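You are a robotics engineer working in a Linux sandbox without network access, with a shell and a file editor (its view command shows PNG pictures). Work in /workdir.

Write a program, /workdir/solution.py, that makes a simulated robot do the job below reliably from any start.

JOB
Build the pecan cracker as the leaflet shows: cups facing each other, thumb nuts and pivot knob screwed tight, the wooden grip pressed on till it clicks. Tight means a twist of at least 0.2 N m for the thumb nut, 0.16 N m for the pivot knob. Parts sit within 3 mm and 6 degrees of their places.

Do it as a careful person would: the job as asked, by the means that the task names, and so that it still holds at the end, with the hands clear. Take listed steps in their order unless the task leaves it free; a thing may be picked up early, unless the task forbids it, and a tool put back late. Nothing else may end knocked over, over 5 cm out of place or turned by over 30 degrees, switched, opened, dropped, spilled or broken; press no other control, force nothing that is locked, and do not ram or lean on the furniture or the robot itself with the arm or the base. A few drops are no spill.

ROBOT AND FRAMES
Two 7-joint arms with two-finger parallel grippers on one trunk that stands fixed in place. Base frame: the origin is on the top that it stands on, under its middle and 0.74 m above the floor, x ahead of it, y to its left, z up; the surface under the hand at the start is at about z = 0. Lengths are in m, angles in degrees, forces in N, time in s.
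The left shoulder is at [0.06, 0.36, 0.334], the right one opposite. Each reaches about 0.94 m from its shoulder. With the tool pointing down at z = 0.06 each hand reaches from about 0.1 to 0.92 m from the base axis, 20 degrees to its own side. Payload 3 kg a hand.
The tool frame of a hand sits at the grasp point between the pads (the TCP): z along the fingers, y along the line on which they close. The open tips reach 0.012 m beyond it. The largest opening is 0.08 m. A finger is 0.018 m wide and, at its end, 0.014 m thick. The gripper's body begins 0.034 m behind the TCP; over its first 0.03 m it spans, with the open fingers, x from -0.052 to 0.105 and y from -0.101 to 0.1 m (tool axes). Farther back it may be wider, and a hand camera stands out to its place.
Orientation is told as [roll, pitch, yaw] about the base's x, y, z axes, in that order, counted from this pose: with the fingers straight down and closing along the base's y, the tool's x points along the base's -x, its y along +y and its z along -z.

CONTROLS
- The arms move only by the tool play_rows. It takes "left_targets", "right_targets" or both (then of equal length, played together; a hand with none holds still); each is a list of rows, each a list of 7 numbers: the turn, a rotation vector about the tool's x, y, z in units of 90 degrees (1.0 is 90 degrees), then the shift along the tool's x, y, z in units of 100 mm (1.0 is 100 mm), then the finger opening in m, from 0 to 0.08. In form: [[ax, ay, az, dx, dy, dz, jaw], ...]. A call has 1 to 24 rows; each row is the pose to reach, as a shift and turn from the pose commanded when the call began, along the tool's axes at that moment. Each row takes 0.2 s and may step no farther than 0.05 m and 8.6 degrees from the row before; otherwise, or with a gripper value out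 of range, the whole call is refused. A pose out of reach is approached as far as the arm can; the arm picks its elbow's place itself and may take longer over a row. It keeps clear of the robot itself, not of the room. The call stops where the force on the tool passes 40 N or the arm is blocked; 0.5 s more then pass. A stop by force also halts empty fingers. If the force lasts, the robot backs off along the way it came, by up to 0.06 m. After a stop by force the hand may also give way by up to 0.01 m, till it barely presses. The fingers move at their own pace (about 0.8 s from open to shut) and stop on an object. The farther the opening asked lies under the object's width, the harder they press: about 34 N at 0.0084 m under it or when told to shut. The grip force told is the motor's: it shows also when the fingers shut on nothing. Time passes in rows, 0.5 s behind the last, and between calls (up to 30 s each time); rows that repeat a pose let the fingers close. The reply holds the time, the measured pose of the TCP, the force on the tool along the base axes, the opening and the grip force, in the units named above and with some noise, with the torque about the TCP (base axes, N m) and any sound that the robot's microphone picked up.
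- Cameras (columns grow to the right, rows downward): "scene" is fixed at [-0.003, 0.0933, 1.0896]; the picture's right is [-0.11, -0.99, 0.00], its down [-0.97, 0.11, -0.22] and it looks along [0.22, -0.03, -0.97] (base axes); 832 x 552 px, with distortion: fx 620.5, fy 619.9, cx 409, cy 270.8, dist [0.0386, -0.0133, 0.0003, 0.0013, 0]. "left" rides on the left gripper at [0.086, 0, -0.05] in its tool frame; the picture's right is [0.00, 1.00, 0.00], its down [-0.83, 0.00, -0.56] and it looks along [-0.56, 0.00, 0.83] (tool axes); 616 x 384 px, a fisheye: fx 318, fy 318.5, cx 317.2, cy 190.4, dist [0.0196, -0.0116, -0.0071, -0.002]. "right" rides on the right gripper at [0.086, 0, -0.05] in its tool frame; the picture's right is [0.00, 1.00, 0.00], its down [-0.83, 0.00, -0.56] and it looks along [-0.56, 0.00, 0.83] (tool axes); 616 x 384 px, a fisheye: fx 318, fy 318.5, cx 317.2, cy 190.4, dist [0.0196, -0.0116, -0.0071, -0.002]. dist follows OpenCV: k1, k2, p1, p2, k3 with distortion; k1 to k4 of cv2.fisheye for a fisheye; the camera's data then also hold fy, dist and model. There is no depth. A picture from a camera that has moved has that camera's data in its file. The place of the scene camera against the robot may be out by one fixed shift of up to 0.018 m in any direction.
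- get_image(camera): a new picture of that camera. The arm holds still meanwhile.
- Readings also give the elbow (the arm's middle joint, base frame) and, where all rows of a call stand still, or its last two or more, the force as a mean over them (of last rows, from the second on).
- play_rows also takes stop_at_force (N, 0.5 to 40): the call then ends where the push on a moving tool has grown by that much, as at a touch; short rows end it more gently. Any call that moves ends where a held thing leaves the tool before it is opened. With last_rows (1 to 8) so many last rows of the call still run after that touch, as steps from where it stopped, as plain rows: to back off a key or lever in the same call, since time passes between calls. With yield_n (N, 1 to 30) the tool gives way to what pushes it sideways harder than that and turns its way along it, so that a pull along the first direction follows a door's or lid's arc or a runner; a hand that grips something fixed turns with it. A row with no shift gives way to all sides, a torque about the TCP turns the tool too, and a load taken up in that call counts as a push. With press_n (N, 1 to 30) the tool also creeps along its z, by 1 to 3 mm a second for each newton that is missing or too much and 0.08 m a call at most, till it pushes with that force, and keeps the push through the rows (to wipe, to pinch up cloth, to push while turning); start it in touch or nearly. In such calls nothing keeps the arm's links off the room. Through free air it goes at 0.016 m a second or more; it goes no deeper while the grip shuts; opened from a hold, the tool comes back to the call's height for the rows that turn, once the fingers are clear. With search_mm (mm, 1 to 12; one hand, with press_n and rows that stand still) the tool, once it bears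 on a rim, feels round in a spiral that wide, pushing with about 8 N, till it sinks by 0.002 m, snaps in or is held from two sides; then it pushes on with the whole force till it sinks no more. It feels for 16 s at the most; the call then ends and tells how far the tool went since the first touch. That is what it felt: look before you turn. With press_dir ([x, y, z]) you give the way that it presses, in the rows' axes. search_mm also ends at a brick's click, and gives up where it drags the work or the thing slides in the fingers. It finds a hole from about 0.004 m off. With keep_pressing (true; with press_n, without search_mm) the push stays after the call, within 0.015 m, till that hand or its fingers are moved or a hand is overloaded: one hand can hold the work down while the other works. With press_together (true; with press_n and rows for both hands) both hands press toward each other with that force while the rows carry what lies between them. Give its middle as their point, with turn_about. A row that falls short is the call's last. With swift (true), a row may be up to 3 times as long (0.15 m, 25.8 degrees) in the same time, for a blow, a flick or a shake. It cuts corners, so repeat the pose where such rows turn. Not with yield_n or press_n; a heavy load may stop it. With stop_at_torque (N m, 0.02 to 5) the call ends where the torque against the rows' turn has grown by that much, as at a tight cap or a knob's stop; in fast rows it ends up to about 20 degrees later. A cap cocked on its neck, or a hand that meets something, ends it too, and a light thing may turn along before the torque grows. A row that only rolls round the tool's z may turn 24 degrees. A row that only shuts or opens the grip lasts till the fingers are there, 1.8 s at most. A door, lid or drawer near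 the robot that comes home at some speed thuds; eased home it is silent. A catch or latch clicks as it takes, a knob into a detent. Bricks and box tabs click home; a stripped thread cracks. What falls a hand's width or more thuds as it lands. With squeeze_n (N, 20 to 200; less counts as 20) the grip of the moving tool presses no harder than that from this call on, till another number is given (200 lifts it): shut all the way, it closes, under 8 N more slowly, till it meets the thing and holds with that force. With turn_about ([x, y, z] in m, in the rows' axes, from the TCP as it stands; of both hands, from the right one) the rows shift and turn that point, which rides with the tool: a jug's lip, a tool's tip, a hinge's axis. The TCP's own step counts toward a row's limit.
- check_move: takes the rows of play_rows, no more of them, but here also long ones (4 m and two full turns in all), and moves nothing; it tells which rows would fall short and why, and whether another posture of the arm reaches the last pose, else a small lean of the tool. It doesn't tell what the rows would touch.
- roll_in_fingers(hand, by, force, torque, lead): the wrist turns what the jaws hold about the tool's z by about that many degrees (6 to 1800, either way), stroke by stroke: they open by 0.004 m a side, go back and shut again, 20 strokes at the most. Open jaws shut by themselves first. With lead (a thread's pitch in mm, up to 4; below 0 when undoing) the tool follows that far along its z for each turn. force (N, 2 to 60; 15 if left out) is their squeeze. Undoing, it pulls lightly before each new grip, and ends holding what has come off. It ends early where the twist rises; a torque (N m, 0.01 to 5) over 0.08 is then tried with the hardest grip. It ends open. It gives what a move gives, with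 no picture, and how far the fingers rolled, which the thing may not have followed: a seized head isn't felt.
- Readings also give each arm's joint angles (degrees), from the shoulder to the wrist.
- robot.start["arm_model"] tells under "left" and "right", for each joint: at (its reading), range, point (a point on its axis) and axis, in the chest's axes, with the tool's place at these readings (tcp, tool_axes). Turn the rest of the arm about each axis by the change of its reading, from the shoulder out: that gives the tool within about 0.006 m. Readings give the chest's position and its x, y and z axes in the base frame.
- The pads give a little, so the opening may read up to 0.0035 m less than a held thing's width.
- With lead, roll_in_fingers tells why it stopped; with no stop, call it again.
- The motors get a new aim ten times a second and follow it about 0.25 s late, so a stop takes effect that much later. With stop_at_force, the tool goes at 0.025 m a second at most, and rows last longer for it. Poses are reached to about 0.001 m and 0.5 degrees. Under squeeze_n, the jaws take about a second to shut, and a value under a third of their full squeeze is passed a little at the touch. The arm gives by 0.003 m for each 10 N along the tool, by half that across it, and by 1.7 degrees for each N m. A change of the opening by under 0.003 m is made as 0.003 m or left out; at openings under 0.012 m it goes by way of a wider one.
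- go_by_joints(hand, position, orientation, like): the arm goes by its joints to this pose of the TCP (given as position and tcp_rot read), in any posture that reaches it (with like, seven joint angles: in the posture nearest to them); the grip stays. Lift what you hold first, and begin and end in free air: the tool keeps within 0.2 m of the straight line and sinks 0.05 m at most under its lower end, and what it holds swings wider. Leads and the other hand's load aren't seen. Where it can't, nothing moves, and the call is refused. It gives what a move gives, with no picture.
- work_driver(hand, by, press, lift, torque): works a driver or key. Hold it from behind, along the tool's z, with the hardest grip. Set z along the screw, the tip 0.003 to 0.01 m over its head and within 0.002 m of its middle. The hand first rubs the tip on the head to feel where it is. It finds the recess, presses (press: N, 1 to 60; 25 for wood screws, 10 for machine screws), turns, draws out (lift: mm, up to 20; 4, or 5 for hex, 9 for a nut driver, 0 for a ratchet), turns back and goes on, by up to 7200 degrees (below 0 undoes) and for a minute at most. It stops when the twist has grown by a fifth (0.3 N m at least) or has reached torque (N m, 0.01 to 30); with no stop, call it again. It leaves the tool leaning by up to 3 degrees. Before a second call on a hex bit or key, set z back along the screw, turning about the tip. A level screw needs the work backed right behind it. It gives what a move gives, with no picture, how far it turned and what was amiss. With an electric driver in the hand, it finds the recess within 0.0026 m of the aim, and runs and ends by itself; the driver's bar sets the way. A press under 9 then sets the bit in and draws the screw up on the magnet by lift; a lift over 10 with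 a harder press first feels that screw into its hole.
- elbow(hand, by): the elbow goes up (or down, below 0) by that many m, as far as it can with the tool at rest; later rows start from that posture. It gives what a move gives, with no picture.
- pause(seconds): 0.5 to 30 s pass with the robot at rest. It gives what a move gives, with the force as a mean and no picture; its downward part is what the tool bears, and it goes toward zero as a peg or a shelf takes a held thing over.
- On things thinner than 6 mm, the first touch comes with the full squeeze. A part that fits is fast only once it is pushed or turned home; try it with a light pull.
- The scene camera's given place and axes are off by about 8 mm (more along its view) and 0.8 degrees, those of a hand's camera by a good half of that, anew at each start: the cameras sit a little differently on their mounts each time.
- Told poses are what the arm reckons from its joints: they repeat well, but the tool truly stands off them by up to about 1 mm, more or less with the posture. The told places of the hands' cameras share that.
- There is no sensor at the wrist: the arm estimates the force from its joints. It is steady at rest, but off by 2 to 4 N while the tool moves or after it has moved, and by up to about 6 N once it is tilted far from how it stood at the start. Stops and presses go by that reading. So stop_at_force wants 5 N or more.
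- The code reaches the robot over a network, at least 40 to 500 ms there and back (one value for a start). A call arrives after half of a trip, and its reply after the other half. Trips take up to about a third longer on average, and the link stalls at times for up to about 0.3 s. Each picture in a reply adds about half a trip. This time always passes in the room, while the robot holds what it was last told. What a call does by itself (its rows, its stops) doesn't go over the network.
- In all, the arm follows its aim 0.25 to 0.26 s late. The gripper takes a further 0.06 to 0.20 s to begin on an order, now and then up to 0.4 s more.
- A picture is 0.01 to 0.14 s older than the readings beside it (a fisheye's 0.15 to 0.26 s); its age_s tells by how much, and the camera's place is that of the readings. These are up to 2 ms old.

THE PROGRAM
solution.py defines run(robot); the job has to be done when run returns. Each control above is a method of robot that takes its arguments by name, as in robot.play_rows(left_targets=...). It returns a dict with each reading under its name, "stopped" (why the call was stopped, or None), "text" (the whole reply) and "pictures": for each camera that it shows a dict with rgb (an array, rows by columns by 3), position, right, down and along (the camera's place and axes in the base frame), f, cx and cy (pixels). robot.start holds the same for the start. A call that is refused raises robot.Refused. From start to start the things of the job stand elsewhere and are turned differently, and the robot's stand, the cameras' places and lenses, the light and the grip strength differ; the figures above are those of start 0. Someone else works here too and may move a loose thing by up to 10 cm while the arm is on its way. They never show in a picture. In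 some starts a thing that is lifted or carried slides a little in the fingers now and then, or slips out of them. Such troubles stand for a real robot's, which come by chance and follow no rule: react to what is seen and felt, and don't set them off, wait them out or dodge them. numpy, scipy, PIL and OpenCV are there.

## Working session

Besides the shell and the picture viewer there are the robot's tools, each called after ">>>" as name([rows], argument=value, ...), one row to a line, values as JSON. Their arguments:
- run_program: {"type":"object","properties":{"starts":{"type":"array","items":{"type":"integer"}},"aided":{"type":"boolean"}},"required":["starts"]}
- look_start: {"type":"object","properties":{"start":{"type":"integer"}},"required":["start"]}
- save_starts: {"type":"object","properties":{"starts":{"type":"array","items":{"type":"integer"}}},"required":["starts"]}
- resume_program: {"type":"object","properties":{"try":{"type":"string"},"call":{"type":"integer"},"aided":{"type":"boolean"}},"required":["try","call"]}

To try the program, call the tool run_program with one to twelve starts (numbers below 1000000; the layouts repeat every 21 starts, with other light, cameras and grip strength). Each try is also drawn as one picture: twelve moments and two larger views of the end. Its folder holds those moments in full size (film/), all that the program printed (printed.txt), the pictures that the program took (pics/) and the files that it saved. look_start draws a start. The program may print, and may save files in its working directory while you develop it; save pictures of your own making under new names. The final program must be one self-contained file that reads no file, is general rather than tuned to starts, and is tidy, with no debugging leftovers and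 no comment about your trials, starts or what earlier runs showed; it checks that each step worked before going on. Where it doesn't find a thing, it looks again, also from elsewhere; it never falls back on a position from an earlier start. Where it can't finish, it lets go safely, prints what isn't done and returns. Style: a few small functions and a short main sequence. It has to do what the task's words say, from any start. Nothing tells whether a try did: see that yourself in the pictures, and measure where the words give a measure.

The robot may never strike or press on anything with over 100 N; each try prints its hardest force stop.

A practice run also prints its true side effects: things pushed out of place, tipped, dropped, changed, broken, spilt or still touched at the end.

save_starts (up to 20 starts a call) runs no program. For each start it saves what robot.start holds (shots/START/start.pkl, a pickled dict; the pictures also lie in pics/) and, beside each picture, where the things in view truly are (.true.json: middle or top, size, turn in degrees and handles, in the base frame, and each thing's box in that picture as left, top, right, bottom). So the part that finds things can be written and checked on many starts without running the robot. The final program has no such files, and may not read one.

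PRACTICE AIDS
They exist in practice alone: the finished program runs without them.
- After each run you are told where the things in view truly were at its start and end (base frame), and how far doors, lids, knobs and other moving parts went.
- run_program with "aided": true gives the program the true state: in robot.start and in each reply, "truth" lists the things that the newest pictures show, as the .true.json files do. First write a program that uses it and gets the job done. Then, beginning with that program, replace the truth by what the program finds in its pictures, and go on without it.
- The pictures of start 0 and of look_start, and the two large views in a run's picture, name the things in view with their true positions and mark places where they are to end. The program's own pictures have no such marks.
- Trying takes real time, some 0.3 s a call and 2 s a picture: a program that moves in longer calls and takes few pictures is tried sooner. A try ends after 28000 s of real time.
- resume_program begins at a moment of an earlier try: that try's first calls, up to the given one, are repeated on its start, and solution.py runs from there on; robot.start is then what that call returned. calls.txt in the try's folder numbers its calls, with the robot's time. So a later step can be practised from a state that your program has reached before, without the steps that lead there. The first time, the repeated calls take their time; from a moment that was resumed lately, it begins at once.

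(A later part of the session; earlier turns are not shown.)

```bash
cd /workdir; sed -n 520,1020p solution.py
```

```text
        total = total + weight * np.dstack([edge_field(sample(view.image, at)), sample(view.tones, at)])
        weights = weights + weight
    return total / weights


def top_outline(thing, lying):
    """The height of the thing's main outline from above, with its points, directions and outward normals."""
    model = thing.model
    i = model.visible(apply(inv(lying), 10 * UP))
    z = apply(lying, model.points[i])[:, 2]
    height = max(z[z < z.min() + 0.06], key=lambda h: model.length[i][abs(z - h) < 2 * MM].sum())
    i = i[abs(z - height) < 8 * MM]
    flat = [v @ lying[:2, :3].T for v in (model.tangents[i], model.n1[i] + model.n2[i])]
    return height, apply(lying, model.points[i])[:, :2], unit(flat[0]), unit(flat[1])


def proposals(thing, lying, views, count, cells=TABLE, span=360):
    """The likeliest poses of a thing that lies so, but turned by up to the span, by its outline and its colour."""
    height, points, tangents, outward = top_outline(thing, lying)
    layers = mosaic(views, cells, height)
    layers = np.dstack([layers[..., :2], likeness(layers[..., 2:], thing.colour.split()[0])])
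    middle = (points.min(0) + points.max(0)) / 2
    reach = int(norm(points - middle, axis=1).max() / CELL) + 4
    layers = cv2.GaussianBlur(np.pad(layers, ((reach, reach), (reach, reach), (0, 0))), (0, 0), 0.3 + reach / 60)
    period = span / len(thing.turns) if abs(lying[2, 2]) > 0.9 else span
    found = []
    for yaw in np.arange(0, period, max(140 / reach, 3)):
        R, template = turn('z', yaw)[:2, :2], np.zeros((2 * reach + 1, 2 * reach + 1, 3), np.float32)
        for offset, values in ((0, np.c_[-doubled(tangents @ R.T), 0 * points[:, 0]]), (-3, UP / 2), (4, -UP / 2)):
            x, y = np.rint((points - middle + offset * MM * outward) @ R.T / CELL).astype(int).T + reach
            np.add.at(template, (y, x), values)
        scores = cv2.matchTemplate(layers, template, cv2.TM_CCORR)
        for _ in range(count):
            _, score, _, (x, y) = cv2.minMaxLoc(scores)
            cv2.circle(scores, (x, y), 8, 0, -1)
            found.append((score, pose((*cells[y, x] - R @ middle, 0)) @ turn('z', yaw) @ lying))
    best = []
    for _, T in sorted(found, key=lambda item: -item[0]):
        if len(best) < count and not any(thing.is_near(T, other, 20, 25) for other in best):
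            best.append(T)
    return best


def nearest(views, thing, T, count=3):
    """The views that show the most of a thing at this pose."""
    points = apply(T, thing.model.points[::5])
    merit = [view.shows(points, thing).mean() ** 2 / norm(view.camera[:3, 3] - points.mean(0)) for view in views]
    return [views[i] for i in np.argsort(merit)[::-1][:count] if merit[i] > 0]


def hue_match(thing, T, views, others=()):
    """How well the colours just inside the thing's edges are its own, from 0 to 1."""
    model, colours = thing.model, thing.colour.split()
    shares = {}
    for view in views:
        i = model.visible(apply(inv(T), view.camera[:3, 3]))
        i = i[view.shows(apply(T, model.probes[i]), thing, others)]
        for solid, colour in enumerate(colours):
            k = i[model.owner[i] == solid]
            if len(k) > 5:
                inside = apply(T, model.points[k] - 2.5 * MM * unit(model.n1[k] + model.n2[k]))
                share = likeness(sample(view.tones, view.pixels(inside)), colour).mean()
                shares[solid] = max(shares.get(solid, 0), min(1, 2.5 * share))
    return np.mean(list(shares.values()) or 0)


def support_of(thing, T, views, others=()):
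    """The share of the thing's edges that the views bear out."""
    return align(thing, views, lambda view, x: inv(view.camera) @ nudge(x) @ T, spread_of(0.1, 0), others, (2,), False)[1]


def merit_of(thing, T, views, others=()):
    return support_of(thing, T, views, others) * (0.4 + 0.6 * hue_match(thing, T, views, others))


# ---------------------------------------------------------------- the arms

WALL = 0.75     # the arms keep this side of the wall behind the table


def hand_boxes(opening):
    """The middles and half sizes of the boxes that make up a hand, in its own frame."""
    w = opening / 2
    spans = [(-20, 20, -103, 103, -60, -34), (-28, 28, -103, 103, -107, -55), (-54, -28, -17, 17, -81, -42),
             (72, 113, -16, 16, -84, -47), (25, 85, -16, 16, -100, -68), (-48, 48, -92, 92, -145, -105)]
    for s in (-1, 1):
        spans += [(-9, 9, s * w, s * (w + 14), -6, 12), (-10, 10, s * w, s * (w + 20), -15, -6),
                  (-10.5, 10.5, s * w, s * (w + 26), -34, -15)]
    spans = np.reshape(spans, (-1, 3, 2)) * MM
    return spans.mean(2), abs(spans[..., 1] - spans[..., 0]) / 2


def gap_to_boxes(tools, boxes, balls):
    """For each tool pose, how far the boxes stay from the balls (x, y, z, radius)."""
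    gaps = np.full(len(tools), 0.1)
    for i, tool in enumerate(tools):
        local = (balls[:, :3] - tool[:3, 3]) @ tool[:3, :3]
        near = norm(local - (0, 0, -0.06), axis=1) - balls[:, 3] < 0.2
        if near.any():
            beyond = abs(local[near, None] - boxes[0]) - boxes[1]
            outside = norm(np.maximum(beyond, 0), axis=2) + np.minimum(beyond.max(2), 0)
            gaps[i] = (outside.min(1) - balls[near, 3]).min()
    return gaps


def lowest(tools, boxes):
    rise = tools[:, 2, :3]
    return tools[:, 2, 3] + (rise @ boxes[0].T - abs(rise) @ boxes[1].T).min(1)


def as_balls(points, radius=0):
    return np.c_[points, np.full(len(points), radius)]


def stand():
    """Balls that cover the arms' feet and the pole between them, with the margin that the robot keeps."""
    groups = [([lathe(0, 0, (0, 100), (50, 100), (90, 80)), box(-25, 0, 190, 50, 88, 112)], 2)]
    plate = np.array([(75, -70), (75, 70), (57, 96), (-78, 72), (-95, 45), (-95, -45), (-78, -72), (57, -96)])
    for y, top in ((-360, -355), (360, 355)):
        foot = [(level(plate + (0, y), 0), level(plate + (0, y), 18)),
                (level(circle(60, y, 140), 0), level(circle(61, (y + top) / 2, 138), 60), level(circle(62, top, 116), 140)),
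                (level(rectangle(-15, y, 150, 130, 30), 18), level(rectangle(5, y, 110, 100, 30), 120))]
        groups += [([np.stack(rings) for rings in foot], 30), ([rod(62, top, 116, 100, 400)], 25)]
    pole = as_balls(np.linspace((-0.01, 0, 0.11), (-0.17, 0, 0.9), 50), 0.024)
    return np.vstack([pole] + [as_balls(skin(solids, (8 + mm / 2) * MM), mm * MM) for solids, mm in groups])


class Arm:
    """One arm with its gripper and camera."""

    def __init__(self, robot, side):
        self.robot, self.side, self.sign = robot, side, 1 if side == 'left' else -1
        model, chest = robot.start['arm_model'][side], np.array(robot.start['chest position'])
        self.zero, self.limits = np.array(model['at']), np.array(model['range']).T
        self.pivots, self.axes = model['point'] + chest, unit(np.array(model['axis']))
        self.home = pose(model['tcp'] + chest, Rotation.from_matrix(np.array(model['tool_axes']).T).as_matrix())
        self.shape = self.link_balls()
        self.mount, self.opening, self.load, self.held, self.snapped = np.eye(4), 80, None, None, False
        rest = hand_pose((0.42, 0.5 * self.sign, 0.42))
        self.rest = self.solve(rest[None], np.array(self.seeds(rest)[:1], float))[0][0]
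        self.read(robot.start)

    def link_balls(self):
        """Balls along the links: the joint that carries each, its place and its radius."""
        shoulder, _, upper, elbow, wrist, _, flange = self.pivots
        axes, hub = self.axes, flange + 0.107 * -self.home[:3, 2]
        chains = [(1, shoulder - 0.07 * axes[1], shoulder + 0.07 * axes[1], 0.062), (2, shoulder, upper, 0.065),
                  (3, elbow - 0.06 * axes[3], elbow + 0.06 * axes[3], 0.062), (4, elbow, wrist, 0.07),
                  (4, wrist - 0.075 * axes[5], wrist + 0.075 * axes[5], 0.057),
                  (5, hub + 0.04 * self.home[:3, 2], hub - 0.04 * self.home[:3, 2], 0.052)]
        return np.array([(joint, *point, radius) for joint, a, b, radius in chains
                         for point in np.linspace(a, b, 2 + int(norm(b - a) / 0.045))])

    def frames(self, q):
        """How each link has moved since the start, for each row of joint angles."""
        T = np.tile(np.eye(4), (len(q), 7, 1, 1))
        turns = np.radians(q - self.zero)[..., None] * self.axes
        T[..., :3, :3] = Rotation.from_rotvec(turns.reshape(-1, 3)).as_matrix().reshape(-1, 7, 3, 3)
        T[..., :3, 3] = self.pivots - (T[..., :3, :3] @ self.pivots[..., None])[..., 0]
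        for joint in range(1, 7):
            T[:, joint] = T[:, joint - 1] @ T[:, joint]
        return T

    def tools(self, q):
        return self.frames(q)[:, 6] @ self.home

    def balls(self, q):
        T = self.frames(q)[:, self.shape[:, 0].astype(int)]
        middles = (T[..., :3, :3] @ self.shape[:, 1:4, None])[..., 0] + T[..., :3, 3]
        return np.concatenate([middles, 0 * middles[..., :1] + self.shape[:, 4:]], -1)

    def link_gaps(self, q, obstacles):
        """For each posture, how far the links from the elbow on stay from the obstacles, the room and the shoulder."""
        tall, joints, gaps = obstacles[obstacles[:, 2] > 0.04], self.shape[:, 0], []
        for balls in self.balls(q):
            others, links = np.vstack([tall, balls[joints == 1] + (0, 0, 0, 0.02)]), balls[joints > 2]
            nearest = np.min([(cdist(links[:, :3], others[:, :3]) - others[:, 3]).min(1), links[:, 2] - 0.04,
                              WALL - links[:, 0]], 0)
            gaps.append((nearest - links[:, 3]).min())
        return np.array(gaps)

    def solve(self, goals, q):
        """Joint angles near q for each goal, and whether they reach it well within the joints' ranges."""
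        low, high = self.limits + ((5,), (-5,))
        for step in range(25):
            T = self.frames(q)
            tools = T[:, 6] @ self.home
            twist = Rotation.from_matrix(goals[:, :3, :3] @ tools[:, :3, :3].transpose(0, 2, 1)).as_rotvec()
            error = np.c_[goals[:, :3, 3] - tools[:, :3, 3], 0.3 * twist]
            axes = (T[..., :3, :3] @ self.axes[..., None])[..., 0]
            pivots = (T[..., :3, :3] @ self.pivots[..., None])[..., 0] + T[..., :3, 3]
            J = np.concatenate([np.cross(axes, tools[:, None, :3, 3] - pivots), 0.3 * axes], 2)
            J[:, :6] *= np.where((q[:, :6] <= low[:6]) | (q[:, :6] >= high[:6]), 0.1, 1)[..., None]
            change = J @ np.linalg.solve(J.transpose(0, 2, 1) @ J + 1e-4 * np.eye(6), error[..., None])
            change = np.degrees(change[..., 0])
            if step == 0:
                change = np.outer(np.degrees((twist * axes[:, 6]).sum(1)), np.arange(7) == 6)
            q = q + change * np.minimum(1, (25 if step else 180) / (abs(change).max(1, keepdims=True) + 1e-9))
            q[:, :6] = np.clip(q[:, :6], low[:6], high[:6])
        q[:, 6] = (q[:, 6] - self.limits[0, 6]) % 360 + self.limits[0, 6]
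        return q, (norm(error, axis=1) < 0.5 * MM) & (q[:, 6] > low[6]) & (q[:, 6] < high[6])

    def seeds(self, goal):
        x, y, _ = goal[:3, 3] - 0.2 * goal[:3, 2] - self.pivots[0]
        bearing = np.degrees(np.arctan2(y, x)) * self.axes[0, 2]
        return [(bearing - swing, 25, swing, 120, roll, 60, -45)
                for swing, roll in ((0, 0), (40, 0), (-40, 0), (80, 0), (-80, 0), (0, 90), (0, -90))]

    def strain(self, q):
        """Grows as a posture gets awkward or nears the end of a joint's range."""
        room = np.minimum(q - self.limits[0], self.limits[1] - q)
        return (np.exp(-(room - 5) / 8).sum(-1) + (q[..., 2] / 120) ** 2 + (q[..., 4] / 120) ** 2
                + np.exp(-(q[..., 3] - 35) / 10))

    def read(self, reply):
        get = lambda name: np.array(reply[f'{self.side}_{name}'])
        self.tool = pose(get('position')) @ turn('xyz', get('tcp_rot')) @ DOWN
        self.q, self.width, self.push = get('joint angles'), get('width') / MM, get('contact_force')[2]
        self.snapped |= 'heard: snap' in reply.get('text', '')
        if self.load and (self.width < 3 or 'left the tool' in (reply['stopped'] or '')):
            T = self.tool @ self.held
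            self.load.pose, self.load.fallen = pose(-apply(T, self.load.model.corners)[:, 2].min() * UP) @ T, True
            self.load = None
            raise Slip('it slipped out of the fingers')
        return reply

    def call(self, control, **arguments):
        try:
            return self.read(getattr(self.robot, control)(**arguments))
        except self.robot.Refused as refusal:
            raise Trouble(f'{control} was refused: {refusal}') from None

    def rows(self, goal, step):
        """Rows along the straight way to the goal, at most step mm apart."""
        way = inv(self.tool) @ goal
        twist = Rotation.from_matrix(way[:3, :3]).as_rotvec(degrees=True)
        count = np.clip(np.ceil(max(norm(way[:3, 3]) / MM / step, norm(twist) / 7)), 1, 24)
        return [[*(t * twist / 90).tolist(), *(t * way[:3, 3] * 10).tolist(), self.opening * MM]
                for t in np.arange(1, count + 1) / count]

    def play(self, rows, **options):
        return self.call('play_rows', **{f'{self.side}_targets': rows}, **options)

    def follow(self, rows, **options):
        """Plays the rows, and returns whether they ran in full."""
        reply = self.play(rows, **options)
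        return not reply['stopped'] and 'out of reach' not in reply['text']

    def slide(self, goal, step=20, **options):
        return self.follow(self.rows(goal, step), **options)

    def move(self, goal, within=2, step=20, **options):
        """Goes straight to the goal, and corrects until it is within so many mm."""
        for _ in range(4):
            reply = self.play(self.rows(goal, step), **options)
            if reply['stopped']:
                raise Trouble('the hand met something')
            miss = norm(self.tool[:3, 3] - goal[:3, 3]) / MM
            if miss < within or 'out of reach' in reply['text']:
                break
        if miss > 2:
            raise Trouble('the hand does not reach there')

    def jaws(self, opening):
        self.opening = float(np.clip(opening, 0, 80))
        self.play(self.rows(self.tool, 1))

    def roll(self, degrees, step=23, **options):
        """Turns the hand about its fingers, clockwise if positive."""
        turns = np.linspace(0, degrees, 2 + int(abs(degrees) / step))[1:]
        if not self.follow([[0, 0, a / 90, 0, 0, 0, self.opening * MM] for a in turns], **options):
            raise Trouble('the hand cannot turn')

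    def swing(self, q):
        """Goes to the posture by the joints; where that is refused, the tool follows the same path in rows."""
        path = self.tools(np.linspace(self.q, q, 2 + int(abs(q - self.q).max() / 20)))
        orientation = Rotation.from_matrix((path[-1] @ DOWN)[:3, :3]).as_euler('xyz', degrees=True)
        try:
            reply = self.read(self.robot.go_by_joints(hand=self.side, position=path[-1, :3, 3].tolist(),
                                                      orientation=orientation.tolist(), like=q.tolist()))
        except self.robot.Refused:
            for goal in path[1:]:
                self.move(goal)
        else:
            if reply['stopped']:
                raise Trouble('the arm was stopped')

    def gaps(self, q, obstacles):
        """For each posture, how far the arm, the hand and its load stay from the obstacles and the table."""
        tools = self.tools(q)
        bodies = [(tools, hand_boxes(self.width))]
        if self.load:
            model = self.load.model
            bodies.append((tools @ self.held, (model.middle[None], np.ptp(model.points, 0)[None] / 2)))
        return np.min([self.link_gaps(q, obstacles) + 0.005]
                      + [np.minimum(gap_to_boxes(*body, obstacles), lowest(*body)) for body in bodies], 0)

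    def look(self):
        self.call('pause', seconds=0.5)
        return View(self.robot.get_image(camera=self.side)['pictures'][self.side], self)


# ---------------------------------------------------------------- getting about

@dataclass
class Way:
    """A tool pose with an opening (mm), and the posture q from which an arm goes straight down to it."""
    arm: Arm
    goal: np.ndarray
    opening: float = 80
    cost: float = 0
    hold: object = None
    q: np.ndarray = None
    step: np.ndarray = None         # the shift by which a part is to be dragged from there

    def likeness(self, other):
        off = inv(self.goal) @ other.goal
        return (self.arm is other.arm) * np.exp(-norm(off[:3, 3]) / 0.03 - angle(off) / 35)


def cheapest(ways):
    return sorted(ways, key=lambda way: way.cost)


def price(ways):
    return min([50] + [way.cost for way in ways])


def is_clear(arm, a, b, obstacles):
    """Whether the arm can swing from posture a to b, with room that grows away from both."""
    q = np.linspace(a, b, 3 + int(abs(b - a).max() / 4))
    points = arm.tools(q)[:, :3, 3]
    straight = np.linspace(points[0], points[-1], 30)
    if cdist(points, straight).min(1).max() > 0.17 or points[:, 2].min() < points[[0, -1], 2].min() - 0.04:
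        return False
    gaps = arm.gaps(q, obstacles)
    ends = gaps[[0, -1]] - 0.2 * abs(gaps[[0, -1]]) + 0.05 * cdist(points, points[[0, -1]])
    return (gaps >= np.minimum(0.02, ends.min(1))).all()


def way_out(arm, q, obstacles):
    """Postures that lead from q, step by step, to where there is more room."""
    steps = 0.04 * unit(np.array(list(itertools.product((-1, 0, 1), (-1, 0, 1), (0, 1)))))
    trail = [q]
    for _ in range(10):
        tool = arm.tools(trail[-1][None])[0]
        near, reached = arm.solve(np.array([pose(step) @ tool for step in steps]), np.tile(trail[-1], (len(steps), 1)))
        near = near[reached & (abs(near - trail[-1]).max(1) < 30)]
        best = near[np.argsort(-arm.gaps(near, obstacles))] if len(near) else []
        trail += list(itertools.islice((b for b in best if is_clear(arm, trail[-1], b, obstacles)), 1))
        if arm.gaps(trail[-1][None], obstacles) > 0.05:
            break
    return trail


def drawn_in(a, b, share=0.5):
    """A high posture near the shoulder, on the way between two others."""
    return np.r_[(a[0] + a[2] + b[0] + b[2]) / 2, -10, 0, 135, 0, 55, a[6] + share * (b[6] - a[6])]


def detours(arm, a, b):
    """Lists of postures to pass between a and b: none, then higher and wider ones."""
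    ends = np.array([a, b])
    yield []
    for height in (0.2, 0.33):
        tools = arm.tools(ends)
        tools[:, 2, 3] = np.maximum(tools[:, 2, 3], height)
        raised, reached = arm.solve(tools, ends)
        first, last = np.where(reached[:, None], raised, ends)
        yield from ([first], [last], [first, last])
        for hub in (drawn_in(first, last, share) for share in (0.5, 0, 1)):
            yield from ([hub], [first, hub], [hub, last], [first, hub, last])


def wanderings(arm, out, back, obstacles):
    """Routes that join two trees of random free swings, grown from the ends of both trails."""
    random, trees = np.random.default_rng(0), ([out], [back])
    for side in (0, 1) * 150:
        end = trees[side][0][-1]
        aim = (end + drawn_in(end, trees[1 - side][0][-1])) / 2 + random.normal(size=7) * (35, 25, 30, 25, 50, 30, 50)
        aim = np.clip(aim, *(arm.limits + ((10,), (-10,))))
        trail = min(trees[side], key=lambda trail: norm(trail[-1] - aim))
        step = trail[-1] + (aim - trail[-1]) * min(1, 40 / abs(aim - trail[-1]).max())
        if arm.gaps(step[None], obstacles) > 0.03 and is_clear(arm, trail[-1], step, obstacles):
            trees[side].append(trail + [step])
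            for other in sorted(trees[1 - side], key=lambda trail: norm(trail[-1] - step))[:2]:
                if is_clear(arm, step, other[-1], obstacles):
                    yield (trees[side][-1] + other[::-1])[::1 - 2 * side]


def routes(arm, q, obstacles):
    """Lists of postures that lead the arm to q, the simplest first."""
    def joined(out, back, count):
        for via in itertools.islice(detours(arm, out[-1], back[-1]), count):
            if not via or arm.gaps(np.array(via), obstacles).min() > 0.015:
                yield out + via + back[::-1]

    if arm.gaps(arm.q[None], obstacles) > 0:
        yield from joined([arm.q], [q], 4)
    out, back = (way_out(arm, end, obstacles) for end in (arm.q, q))
    yield from joined(out, back, None)
    yield from wanderings(arm, out, back, obstacles)


class Room:
    """The robot and what it knows of the things round it."""

    def __init__(self, robot):
        self.arms, self.stand, self.parts = [Arm(robot, side) for side in ('left', 'right')], stand(), kit()
        self.base = Thing('base', base_model(), 'green', ONE_WAY)
        self.leaflet = Thing('leaflet', leaflet_model(), 'white', ONE_WAY)
        self.skins = {thing: skin(thing.model.solids, (16 if thing is self.leaflet else 6) * MM)
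                      for thing in (self.base, self.leaflet, *self.parts)}
        self.tried = []

    def other(self, arm):
        return self.arms[arm is self.arms[0]]

    def part(self, name):
        return next(part for part in self.parts if part.name == name)

    def seat(self, part):
        return self.base.pose @ part.seat

    def target(self, part):
        """The seat, shifted as far as the part's guide stands off its own."""
        seat = self.seat(part)
        if part.guide:
            guide = self.part(part.guide)
            seat[:2, 3] = (guide.pose @ inv(guide.seat) @ part.seat)[:2, 3]
        return seat

    def fitted(self):
        return [part for part in self.parts if part.fitted]

    def built(self):
        return [self.base] + self.fitted()

    def set_base(self, T):
        for part in self.fitted():
            part.pose = T @ inv(self.base.pose) @ part.pose
        self.base.pose = T

    def gap_round(self, part):
        """How many mm a part lies from the nearest other thing."""
        return min(cdist(apply(part.pose, self.skins[part]), apply(thing.pose, points)).min()
                   for thing, points in self.skins.items() if thing is not part and thing.pose is not None) / MM

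    def is_free(self, part, T):
        """Whether a part could have this pose, as far as no other thing is in its place."""
        core = apply(T, (self.skins[part] + part.model.middle) / 2)
        return all(thing.model.contains(apply(inv(thing.pose), core)).mean() < (0.7 if thing in self.built() else 0.1)
                   for thing in self.skins if thing is not part and thing.pose is not None)

    def is_resting(self, part, T):
        """Whether a part at this pose would touch the table or what is built, without being sunk in it."""
        def buried(points, things):
            return (points[:, 2] < 0).any() or any(thing.model.contains(apply(inv(thing.pose), points)).any()
                                                   for thing in things if thing is not part)

        corners = part.model.corners + 1.5 * MM * unit(part.model.middle - part.model.corners)
        return (buried(apply(shift(z=-3.5) @ T, self.skins[part]), self.built())
                and not buried(apply(shift(z=1.5) @ T, corners), [self.base] + self.fitted()[1:]))

    def obstacles(self, arm, skip=None, parked=False):
        """Balls for everything that this arm has to keep off; the other arm as it stands, or parked."""
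        other = self.other(arm)
        q = (other.rest if parked else other.q)[None]
        hand = as_balls(apply(other.tools(q)[0], np.outer(np.linspace(0, -0.1, 3), UP)), 0.11)
        things = [as_balls(apply(thing.pose, points), 6 * MM * (thing is self.leaflet))
                  for thing, points in self.skins.items()
                  if thing.pose is not None and thing not in (skip, arm.load, other.load)]
        return np.vstack([self.stand, other.balls(q)[0] + (0, 0, 0, 0.015), hand, *things])

    def feasible(self, wishes, rise, margin, skip=None):
        """Those of an arm's ways that are open from rise mm above, with their postures, the best first."""
        if not wishes:
            return []
        arm = wishes[0].arm
        obstacles, free = self.obstacles(arm, skip, parked=True), []
        for way in wishes:
            boxes, gap = hand_boxes(way.opening), 100
            for height in np.linspace(0, rise, 1 + int(rise / 25)):
                if gap > margin:
                    gap = min(gap, gap_to_boxes([shift(z=height) @ way.goal], boxes, obstacles)[0] / MM)
            if gap > margin and lowest(way.goal[None], boxes) > 0.5 * MM:
                free.append(replace(way, cost=way.cost + 3 * np.exp((margin - gap) / 2)))
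        if not free:
            return []
        seeds = np.array([arm.seeds(way.goal) for way in free], float)
        which = np.repeat(np.arange(len(free)), seeds.shape[1])
        goals = np.array([way.goal for way in free])[which]
        low, reached = arm.solve(goals, seeds.reshape(-1, 7))
        high, reached_high = arm.solve(shift(z=rise) @ goals, low)
        strain = np.maximum(arm.strain(low), arm.strain(high))
        best = {}
        for i in sorted(np.flatnonzero(reached & reached_high & (abs(high - low).max(1) < 30)), key=strain.__getitem__):
            way = free[which[i]]
            if which[i] not in best or way.cost + strain[i] < best[which[i]].cost - 0.2:
                gap = arm.link_gaps(np.array([low[i], high[i]]), obstacles).min() / MM
                cost = way.cost + strain[i] + 2.5 * np.exp((12 - gap) / 10) + 5 * sum(map(way.likeness, self.tried))
```

```bash
cd /workdir; sed -n 1020,1460p solution.py
```

```text
                cost = way.cost + strain[i] + 2.5 * np.exp((12 - gap) / 10) + 5 * sum(map(way.likeness, self.tried))
                if gap > 5 and (which[i] not in best or cost < best[which[i]].cost):
                    best[which[i]] = replace(way, q=high[i], cost=cost)
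        return cheapest(best.values())

    def travel(self, arm, q):
        obstacles = self.obstacles(arm)
        for route in routes(arm, q, obstacles):
            if all(is_clear(arm, a, b, obstacles) for a, b in zip(route, route[1:])):
                for posture in route:
                    if abs(posture - arm.q).max() > 0.5:
                        for leg in np.linspace(arm.q, posture, 2 + int(abs(posture - arm.q)[:6].max() / 35))[1:]:
                            arm.swing(leg)
                return
        raise Trouble('there is no free way for the arm')

    def park(self, arm):
        if abs(arm.q - arm.rest).max() > 10:
            self.travel(arm, arm.rest)

    def go(self, ways):
        """Takes the first of the ways that is open, and returns it."""
        trouble = Trouble('the place is out of reach')
        for _ in range(5):
            if not ways:
                break
            way = ways[0]
            self.park(self.other(way.arm))
            self.tried.append(way)
            try:
                self.travel(way.arm, way.q)
                return way
            except Slip:
                raise
            except Trouble as error:
                trouble, ways = error, [other for other in ways if way.likeness(other) < 0.5]
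        raise trouble

    def look_from(self, *wishes):
        """A picture from the best of the ways, given arm by arm, in a list that is empty if none is open."""
        try:
            way = self.go(cheapest([way for ways in wishes for way in self.feasible(ways, 0, 15)]))
        except Trouble:
            return []
        return [way.arm.look()]


# ---------------------------------------------------------------- finding things

LOOKOUTS = [(0.46, 0.14, 0, 34), (0.25, 0.14, -20, 34), (0.14, 0.13, -55, 45), (0.29, 0.38, 0, 42),
            (0.22, 0.56, 40, 40), (0.48, 0.45, 0, 34)]
PLATE = Thing('plate', Model([box(0, 0, 279.6, 139.7, 22, 27)], spacing=4 * MM), 'green', TWO_WAYS)


def leaflet_sighting(room, views):
    """The merit and the pose of the leaflet, which faces the robot; its print tells it from the table's edges."""
    leaflet, found = room.leaflet, []
    for guess in proposals(leaflet, turn('z', -140), views, 8, span=100):
        T, support = fit(leaflet, guess, nearest(views, leaflet, guess, 2), (8, 6, 5), (0, 0, 2))
        sheet = apply(T, room.skins[leaflet])
        edges = np.concatenate([norm(sample(view.edges, view.pixels(sheet[view.shows(sheet)])), axis=1) for view in views])
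        found.append((support * edges.sum() / (len(edges) + 100), T))
    return max(found, key=lambda item: item[0])


def find_base(room):
    """Finds the base and the leaflet from high above."""
    base, views = room.base, []
    for count, (x, y) in enumerate(((0.44, 0.15), (0.44, -0.1), (0.35, -0.3), (0.35, 0.3))):
        views += room.look_from([Way(room.arms[y < -0.2], hand_pose((x, y, 0.36), 0, 22))])
        if count == 0 or not views:
            continue
        guess = proposals(base, base.lying, views, 3)[0]
        T, support = max((fit(base, guess @ other, nearest(views, base, guess, 1), (6, 6, 5), (0, 0, 2), room.fitted())
                          for other in TWO_WAYS), key=lambda found: found[1])
        merit, sheet = leaflet_sighting(room, views)
        if support > 0.4 and merit > 0.3:
            room.set_base(pose(-T[2, 3] * UP) @ T)
            room.leaflet.pose = pose(-sheet[2, 3] * UP) @ sheet
            return
    raise Trouble('the base or the leaflet is not to be seen')


def base_views(room, arm):
    """Pictures of the base from four sides."""
    views = []
    for k, quarter in enumerate((-90, 0, 90, 180)):
        point = apply(room.base.pose, (0.04 * (-1) ** (k // 2), 0, 0.14))
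        x, y, _ = point - arm.pivots[0]
        yaw = np.degrees(np.arctan2(y, x)) - arm.sign * quarter
        steps = (0, 0, 0), (-0.03, 0, 0.03), (0.04, 0, 0.03), (0, -0.06 * arm.sign, 0.02)
        views += room.look_from([Way(arm, hand_pose(point + step, yaw), cost=rank) for rank, step in enumerate(steps)])
    return views


def table_views(room, arm, lookouts=LOOKOUTS, height=0.22):
    return [view for x, y, yaw, tilt in lookouts
            for view in room.look_from([Way(arm, hand_pose((x, arm.sign * y, height), arm.sign * yaw, tilt))])]


def close_views(room, point):
    """Two pictures of a point, from different sides."""
    point, views = np.r_[point[:2], np.clip(point[2] + 0.025, 0.03, 0.055)], []

    def wish(arm, yaw, tilt, distance):
        goal = hand_pose(point, yaw, tilt) @ shift(x=-25, z=-distance)
        alike = sum(max(0, 75 - angle(inv(view.tool) @ goal)) for view in views)
        return Way(arm, goal, cost=10 * norm(arm.tool[:3, 3] - point) + angle(inv(arm.tool) @ goal) / 60
                   + alike / 10 + abs(tilt) / 15 + distance / 20)

    for _ in range(2):
        views += room.look_from(*([wish(arm, yaw, *stance) for yaw in range(0, 360, 20)
                                   for stance in ((0, 80), (0, 125), (30, 110), (-20, 110), (40, 170))] for arm in room.arms))
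    return views


def calibrate(room, arm, views):
    """Fits the base's pose and the camera's mount to the views; returns the support."""
    spread = np.r_[spread_of((10, 10, 0), (0, 0, 3)), spread_of(8, 1)]
    for thing, pictures, reaches in ((PLATE, [view.stencil('green') for view in views], (30, 24, 16, 12, 8, 5, 3)),
                                     (room.base, views, (5, 4, 3, 2, 2))):
        x, support = align(thing, pictures, lambda view, x: inv(view.camera @ nudge(x[6:])) @ room.base.pose @ nudge(x),
                           spread, reaches=reaches, search=False)
        room.base.pose, arm.mount = room.base.pose @ nudge(x), arm.mount @ nudge(x[6:])
    return support


def sightings(room, part, views, guesses, mm=(2, 2, 0.3), degrees=(0, 0, 4)):
    """The guesses fitted to the views: a list of (merit, pose), the best first."""
    others, found = room.built(), []
    for guess in guesses:
        close = nearest(views, part, guess)
        T, _ = fit(part, guess, close, mm, degrees, others)
        if room.is_free(part, T):
            found.append((merit_of(part, T, close, others), T))
    return sorted(found, key=lambda item: -item[0])


def spot(room, part, views):
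    """Looks for a part that lies as it should."""
    found = sightings(room, part, views, proposals(part, part.lying, views, 6))
    part.pose = next((T for merit, T in found if merit > 0.5), None)


def spot_all(room, parts, views):
    """Finds loose parts; for those that these views miss it looks from higher up."""
    for part in parts:
        part.pose = None
    for part in parts:
        spot(room, part, views)
    missing = [part for part in parts if part.pose is None]
    if missing:
        views = views + [view for arm in room.arms for view in table_views(room, arm, height=0.3)]
        for part in missing:
            spot(room, part, views)


def survey(room):
    """Calibrates both cameras and finds what lies on the table."""
    for arm in room.arms:
        arm.move(shift(-40, 0, 70) @ arm.tool)
    find_base(room)
    views = []
    for arm in room.arms:
        for attempt in range(3):
            close, wide = base_views(room, arm), table_views(room, arm)
            if len(close) > 2 and calibrate(room, arm, close + wide) > 0.5:
                break
            arm.mount = np.eye(4)
            find_base(room)
        else:
            raise Trouble('a camera could not be calibrated')
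        views += wide
    room.leaflet.pose = fit(room.leaflet, room.leaflet.pose, views, (7, 7, 0), (0, 0, 1))[0]
    spot_all(room, room.parts, views)


def likeliest(part, views, found):
    """Of the sightings at the best place, the one that accounts for the most edges; in doubt it has not toppled."""
    top, best = max(found, key=lambda item: item[0], default=(0, None))
    if top <= 0:
        return 0, None
    close = nearest(views, part, best)

    def evidence(item):
        merit, T = item
        if merit < top - 0.2 or part.error(T, best)[0] > 20:
            return -np.inf
        edges = sum(Outline(view, part, lambda x: inv(view.camera) @ T, np.zeros(1), ()).weights.sum() for view in close)
        return edges * (merit - top / 2 - (0.03 if part.fallen else 0.1) * (part.lean(-T[2, :3]) > 5))

    return max(found, key=evidence)


def best_sighting(room, part, views, cells, guesses=()):
    """The merit and the pose of a part that may lie on any side, on the table or on the base, flat or aslant."""
    guesses = list(guesses)
    for lying, height in itertools.product(part.rests(), (0, 27, 39, 57)):
        guesses += [T for T in proposals(part, shift(z=height) @ lying, views, 3 if height else 4, cells)
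                    if not height or (abs(apply(inv(room.base.pose) @ T, part.model.middle)) < (0.17, 0.1, 1)).all()]
    found, middle = sightings(room, part, views, guesses, (2, 2, 0.5)), pose(part.model.middle)
    found += sightings(room, part, views, [T @ middle @ turn('x', 180) @ inv(middle) for _, T in found[:2]], (2, 2, 0.5))
    for count, degrees, doubt in ((4, (0, 0, 4), 0.03), (8, 10, 0.07), (3, 10, 0.07)):
        found.sort(key=lambda item: -item[0])
        freer = sightings(room, part, views, [T for _, T in found[:count]], (3, 3, 7), degrees)
        found += [(merit - doubt, T) for merit, T in freer]
    return likeliest(part, views, [(merit - 0.2 * (not room.is_resting(part, T)), T) for merit, T in found])


def inspect(room, part, T, views):
    """Takes a close look at where the part is thought to be, and returns whether it is there."""
    for _ in range(3):
        point = apply(T, part.model.middle)
        views = close_views(room, point) + views
        merit, T = best_sighting(room, part, views, patch(point, 0.14), [T, room.seat(part)])
        if merit < 0.4:
            return False
        if norm(apply(T, part.model.middle) - point) < 0.03:
            break
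    part.pose = T
    part.fallen |= part.lean(part.down()) > 5
    return True


def seek(room, part):
    """Looks for a part where it was last, and then from more and more places."""
    last, views = room.seat(part) if part.pose is None else part.pose, []
    if inspect(room, part, last, []):
        return
    places = [(arm, lookout, height) for height in (0.2, 0.3) for arm in room.arms for lookout in LOOKOUTS]
    places.sort(key=lambda p: norm((p[1][0] - 0.04, p[0].sign * p[1][1]) - last[:2, 3]) + 10 * p[2])
    for count, (arm, lookout, height) in enumerate(places, 1):
        views += table_views(room, arm, [lookout], height)
        if count in (2, 5, 12, 24) and views:
            merit, T = best_sighting(room, part, views, patch(last[:3, 3], 0.12 * count))
            if merit > 0.3 and inspect(room, part, T, views):
                return
    raise Trouble('it is nowhere to be seen')


def check_base(room, views):
    """Fits the base anew, since it may have been pushed."""
    if not views:
        raise Trouble('the base cannot be looked at')
    for mm, degrees, enough in ((1.5, 0.7, 0.4), (8, 4, 0.33)):
        T, support = fit(room.base, room.base.pose, views, (mm, mm, 0.7), (0.05, 0.05, degrees), room.fitted())
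        if support > enough:
            return room.set_base(T)
    raise Trouble('the base is not where it was')


# ---------------------------------------------------------------- planning grasps

HOVER = 65
LEANS = {0: 2, 15: 2, 30: 2, 45: 2, -15: 2, -25: 3, 50: 2, 54: 6, 57: 10}      # tilts, and how low the tips get, mm
TILTED = np.array([hand_pose((0, 0, 0), 0, tilt) for tilt in range(-45, 80, 3)])


@dataclass
class Hold:
    """A way to take a part: the tool's pose in the part's frame, and the jaws' width on it."""
    tool: np.ndarray
    width: float
    cost: float = 0


def pinch_pose(x, y, tips, yaw, tilt):
    """The tool's pose with the lowest corners of the fingers at the height tips (all in mm)."""
    height = tips + 12 * np.cos(np.radians(tilt)) + 9 * abs(np.sin(np.radians(tilt)))
    return hand_pose(np.array([x, y, height]) * MM, yaw, tilt)


def fitting_holds(part):
    """The holds with which a part can go straight to its seat."""
    if part.lies_on_side():
        return [Hold(inv(part.lying) @ pinch_pose(*part.pinch, yaw, tilt), part.width)
                for yaw, tilt in ((0, 45), (0, 30), (180, -20), (180, -10))]
    return [Hold(pinch_pose(*part.pinch, yaw, 0), part.width) for yaw in part.yaws]


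def landings(part, hold):
    """How a part in this hold can be put down, turned as far as may be to how it should lie: (cost, down) by cost."""
    downs = -TILTED[:, 2, :3] @ hold.tool[:3, :3].T
    downs = np.where(part.lean(downs)[:, None] < 5, part.righted(downs), downs)
    heights = ((part.model.corners - hold.tool[:3, 3]) @ downs.T).max(0)
    fall = np.maximum(0, -lowest(TILTED, hand_boxes(hold.width)) - heights) / MM
    return sorted(zip(part.lean(downs) / 6 + fall / 2 + between(-TILTED[:, :3, 2], UP) / 100, downs), key=lambda item: item[0])


def rough_holds(part):
    """The holds that do for moving a part to a better place or turning it over, the surest first."""
    lying = part.squared()
    points = apply(lying, skin(part.model.solids, 1.5 * MM))
    middle, holds = points.mean(0) / MM, []
    heights = np.round([0, middle[2] - 10, points[:, 2].max() / MM - 12])
    leans = {(tilt, max(tips, least)) for tilt, least in LEANS.items() for tips in heights}
    for yaw, (tilt, tips) in itertools.product(range(0, 360, 15), sorted(leans)):
        tool, ahead = pinch_pose(*middle[:2], tips, yaw, tilt), turn('z', yaw)[:3, 0]
        x, y, z = apply(inv(tool), points).T / MM
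        for along in np.r_[-72:-16:8, -16:16:2 if tilt > 45 else 8, 16:73:8]:
            steps = (np.outer(along + np.r_[0, -4, 4, 0, -11, 11], ahead) + np.outer([0, 0, 0, 2.5, 0, 0], UP)) @ tool[:3, :3]
            pads, *moved = (abs(x - steps[:, :1]) < 8.5) & (abs(z - 2 - steps[:, 2:]) < 9.5)
            if pads.sum() < 20:
                continue
            width, across = np.ptp(y[pads]), (y[pads].max() + y[pads].min()) / 2
            # The jaws would squeeze out what is widest at the edge of the pads, and swing what they pinch at a point.
            losses = [width - np.ptp(y[pads & other]) if (pads & other).any() else 1 for other in moved]
            slant = max(*losses[:3], np.ptp(y[pads | moved[0] | moved[1]]) - width)
            if 6.5 < width < 76 and slant < 4.5:
                cost = (3 * slant + 0.2 * sum(losses[3:]) + np.hypot(along, across) / 15 + abs(tilt) / 30
                        + 60 / (np.ptp(x[pads]) * np.ptp(z[pads]) + 10) + 3 * (width < 12) + 2 * (width > 66))
                holds.append(Hold(inv(lying) @ pose(along * MM * ahead) @ tool @ shift(y=across), width, cost))
    if part.lean(part.down()) > 20 and holds:
        turning = np.array([landings(part, hold)[0][0] for hold in holds])
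        turning -= np.clip((part.lean(part.down()) - 80) / 6, 0, turning.min())
        holds = [replace(hold, cost=hold.cost / 2 + extra) for hold, extra in zip(holds, turning)]
    return sorted(holds, key=lambda hold: hold.cost)


def dragging_holds(part):
    """The poses with the shut fingers just over a flat spot of the part."""
    lying = part.squared()
    points, holds = apply(lying, skin(part.model.solids, 1.5 * MM)) / MM, []
    low, high = points[:, :2].min(0), points[:, :2].max(0)
    for share in [(0, 0)] if part.turns is ANY_WAY else itertools.product((-1, 0, 1), repeat=2):
        point = (low + high) / 2 + ((high - low) / 2 - 6) * share
        distances = norm(points[:, :2] - point, axis=1)
        top = points[distances < 16, 2].max(initial=0)
        if distances.min() > 2 or ((distances < 16) & (points[:, 2] > top - 0.5)).sum() < 30:
            continue
        for yaw, tilt in itertools.product(range(0, 360, 15), (0, -20, 25, 45)):
            back = 12 * np.sin(np.radians(tilt)) - 9 * np.sign(tilt) * np.cos(np.radians(tilt))
            tool = pinch_pose(*point + back * turn('z', yaw)[:2, 0], top + 5, yaw, tilt)
            holds.append(Hold(inv(lying) @ tool, 0, abs(tilt) / 45 + norm(share)))
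    return holds


def pick_ways(room, arm, part, holds):
    slacks = ((18, 0), (9, 1), (6, 3))[:3 if len(holds) < 10 else 2] if holds[0].width else ((0, 0),)
    return room.feasible([Way(arm, part.pose @ hold.tool, min(hold.width + slack, 80), hold.cost + cost, hold)
                          for hold in holds for slack, cost in slacks], HOVER, 1.3)


def screwing_pose(room, part, yaw):
    return hand_pose(apply(room.seat(part), (0, 0, 0.015)), yaw)


def open_yaws(room, arm, part):
    """For every fifth degree of yaw, whether the open hand has room round the part's seat."""
    tools = [screwing_pose(room, part, yaw) for yaw in range(0, 360, 5)]
    return gap_to_boxes(tools, hand_boxes(part.width + 16), room.obstacles(arm, part, parked=True)) > MM


def free_turn(arm, yaws, tool, q, sense=1):
    """How many degrees the hand can roll within the open yaws and well within its last joint's range."""
    ends = (arm.limits[:, 6] - q[6]) * sense * np.sign(arm.axes[6] @ arm.home[:3, 2])
    turns = np.arange(5, ends.max() - 12, 5)
    free = yaws[np.rint((heading(tool @ DOWN) - sense * turns) / 5).astype(int) % 72]
    return 5 * max(0, int(np.cumprod(free).sum()) - 1)


def seat_ways(room, arm, part, hold, margin=1):
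    ways = room.feasible([Way(arm, room.seat(part) @ other @ hold.tool, hold.width + 7, 0, other)
                          for other in part.turns], part.entry + 30, margin, skip=part)
    if part.pitch and ways:
        yaws = open_yaws(room, arm, part)
        for way in ways:
            way.cost += 200 / (20 + free_turn(arm, yaws, way.goal, way.q))
    return cheapest(ways)


def seating_holds(room, part, down):
    """For each arm, the holds with which it can fit the part that lies so, at the cost of doing so."""
    holds = {arm: [] for arm in room.arms}
    turns = [turn('z', np.degrees(np.arctan2(down[1], down[0])))] if part.lies_on_side() else part.turns
    for arm, hold in itertools.product(room.arms, fitting_holds(part)):
        for seat in seat_ways(room, arm, part, hold)[:1]:
            holds[arm] += [Hold(other @ hold.tool, hold.width, seat.cost) for other in turns]
    return holds


def direct_ways(room, part, holds):
    """The ways to take the part by one of the seating holds, the best first."""
    return cheapest([way for arm in room.arms if holds[arm] for way in pick_ways(room, arm, part, holds[arm])])


def regrip_ways(room, part):
    """The ways to take hold of a part that stands on the base."""
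    holds = ([Hold(pinch_pose(0, 0, 16, 0, 0), part.width)] if part.clicks else fitting_holds(part))
    holds = [Hold(other @ hold.tool, hold.width) for hold in holds for other in part.turns]
    return direct_ways(room, part, dict.fromkeys(room.arms, holds))


def rough_ways(room, part):
    holds, found = rough_holds(part), []
    for k in range(0, len(holds), 30):
        found += direct_ways(room, part, dict.fromkeys(room.arms, holds[k:k + 30]))
        if sum(way.cost < holds[k].cost + 3 for way in found) > 3:
            break
    return cheapest(found)


# ---------------------------------------------------------------- handling parts

TOUCH = 8       # N
GIVE = 0.3      # mm that an arm gives for each N
EASY = 3.5      # the cost of a way that needs no better one


def refind(room, part, views, mm, degrees):
    """Fits a part that stands where it was last seen, or nearly."""
    others = room.built()
    T, _ = fit(part, part.pose, views, (mm, mm, 0.5), (0, 0, degrees), others)
    if support_of(part, T, views[-1:], others) < 0.35:
        raise Trouble('it is not where it was')
    part.pose = T


def approach(room, part, ways):
    """Brings a hand to the part by the first way that is open; returns that way and a view from over the part."""
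    way = room.go(ways)
    way.arm.jaws(way.opening)
    view = way.arm.look()
    refind(room, part, [view], 4, 5)
    for height in (HOVER - 8, 0):
        way.arm.move(shift(z=height) @ part.pose @ way.hold.tool, step=4, stop_at_force=TOUCH)
    return way, view


def pick(room, part, ways):
    """Takes the part, and returns the arm that has it."""
    way, view = approach(room, part, ways)
    arm, hold = way.arm, way.hold
    refind(room, part, [view, arm.look()], 1.5, 1.5)
    arm.move(part.pose @ hold.tool, 0.7, stop_at_force=TOUCH)
    arm.jaws(0)
    if not -4.5 < arm.width - hold.width < 3:
        raise Trouble('the fingers did not close on it')
    held = inv(arm.tool) @ part.pose
    arm.load, arm.held = part, shift(y=-apply(held, hold.tool[:3, 3])[1] / MM) @ held
    arm.held = inv(arm.tool) @ fit(part, arm.tool @ arm.held, [arm.look()], (0.3, 0.5, 0.2), (0.2, 0.2, 1),
```

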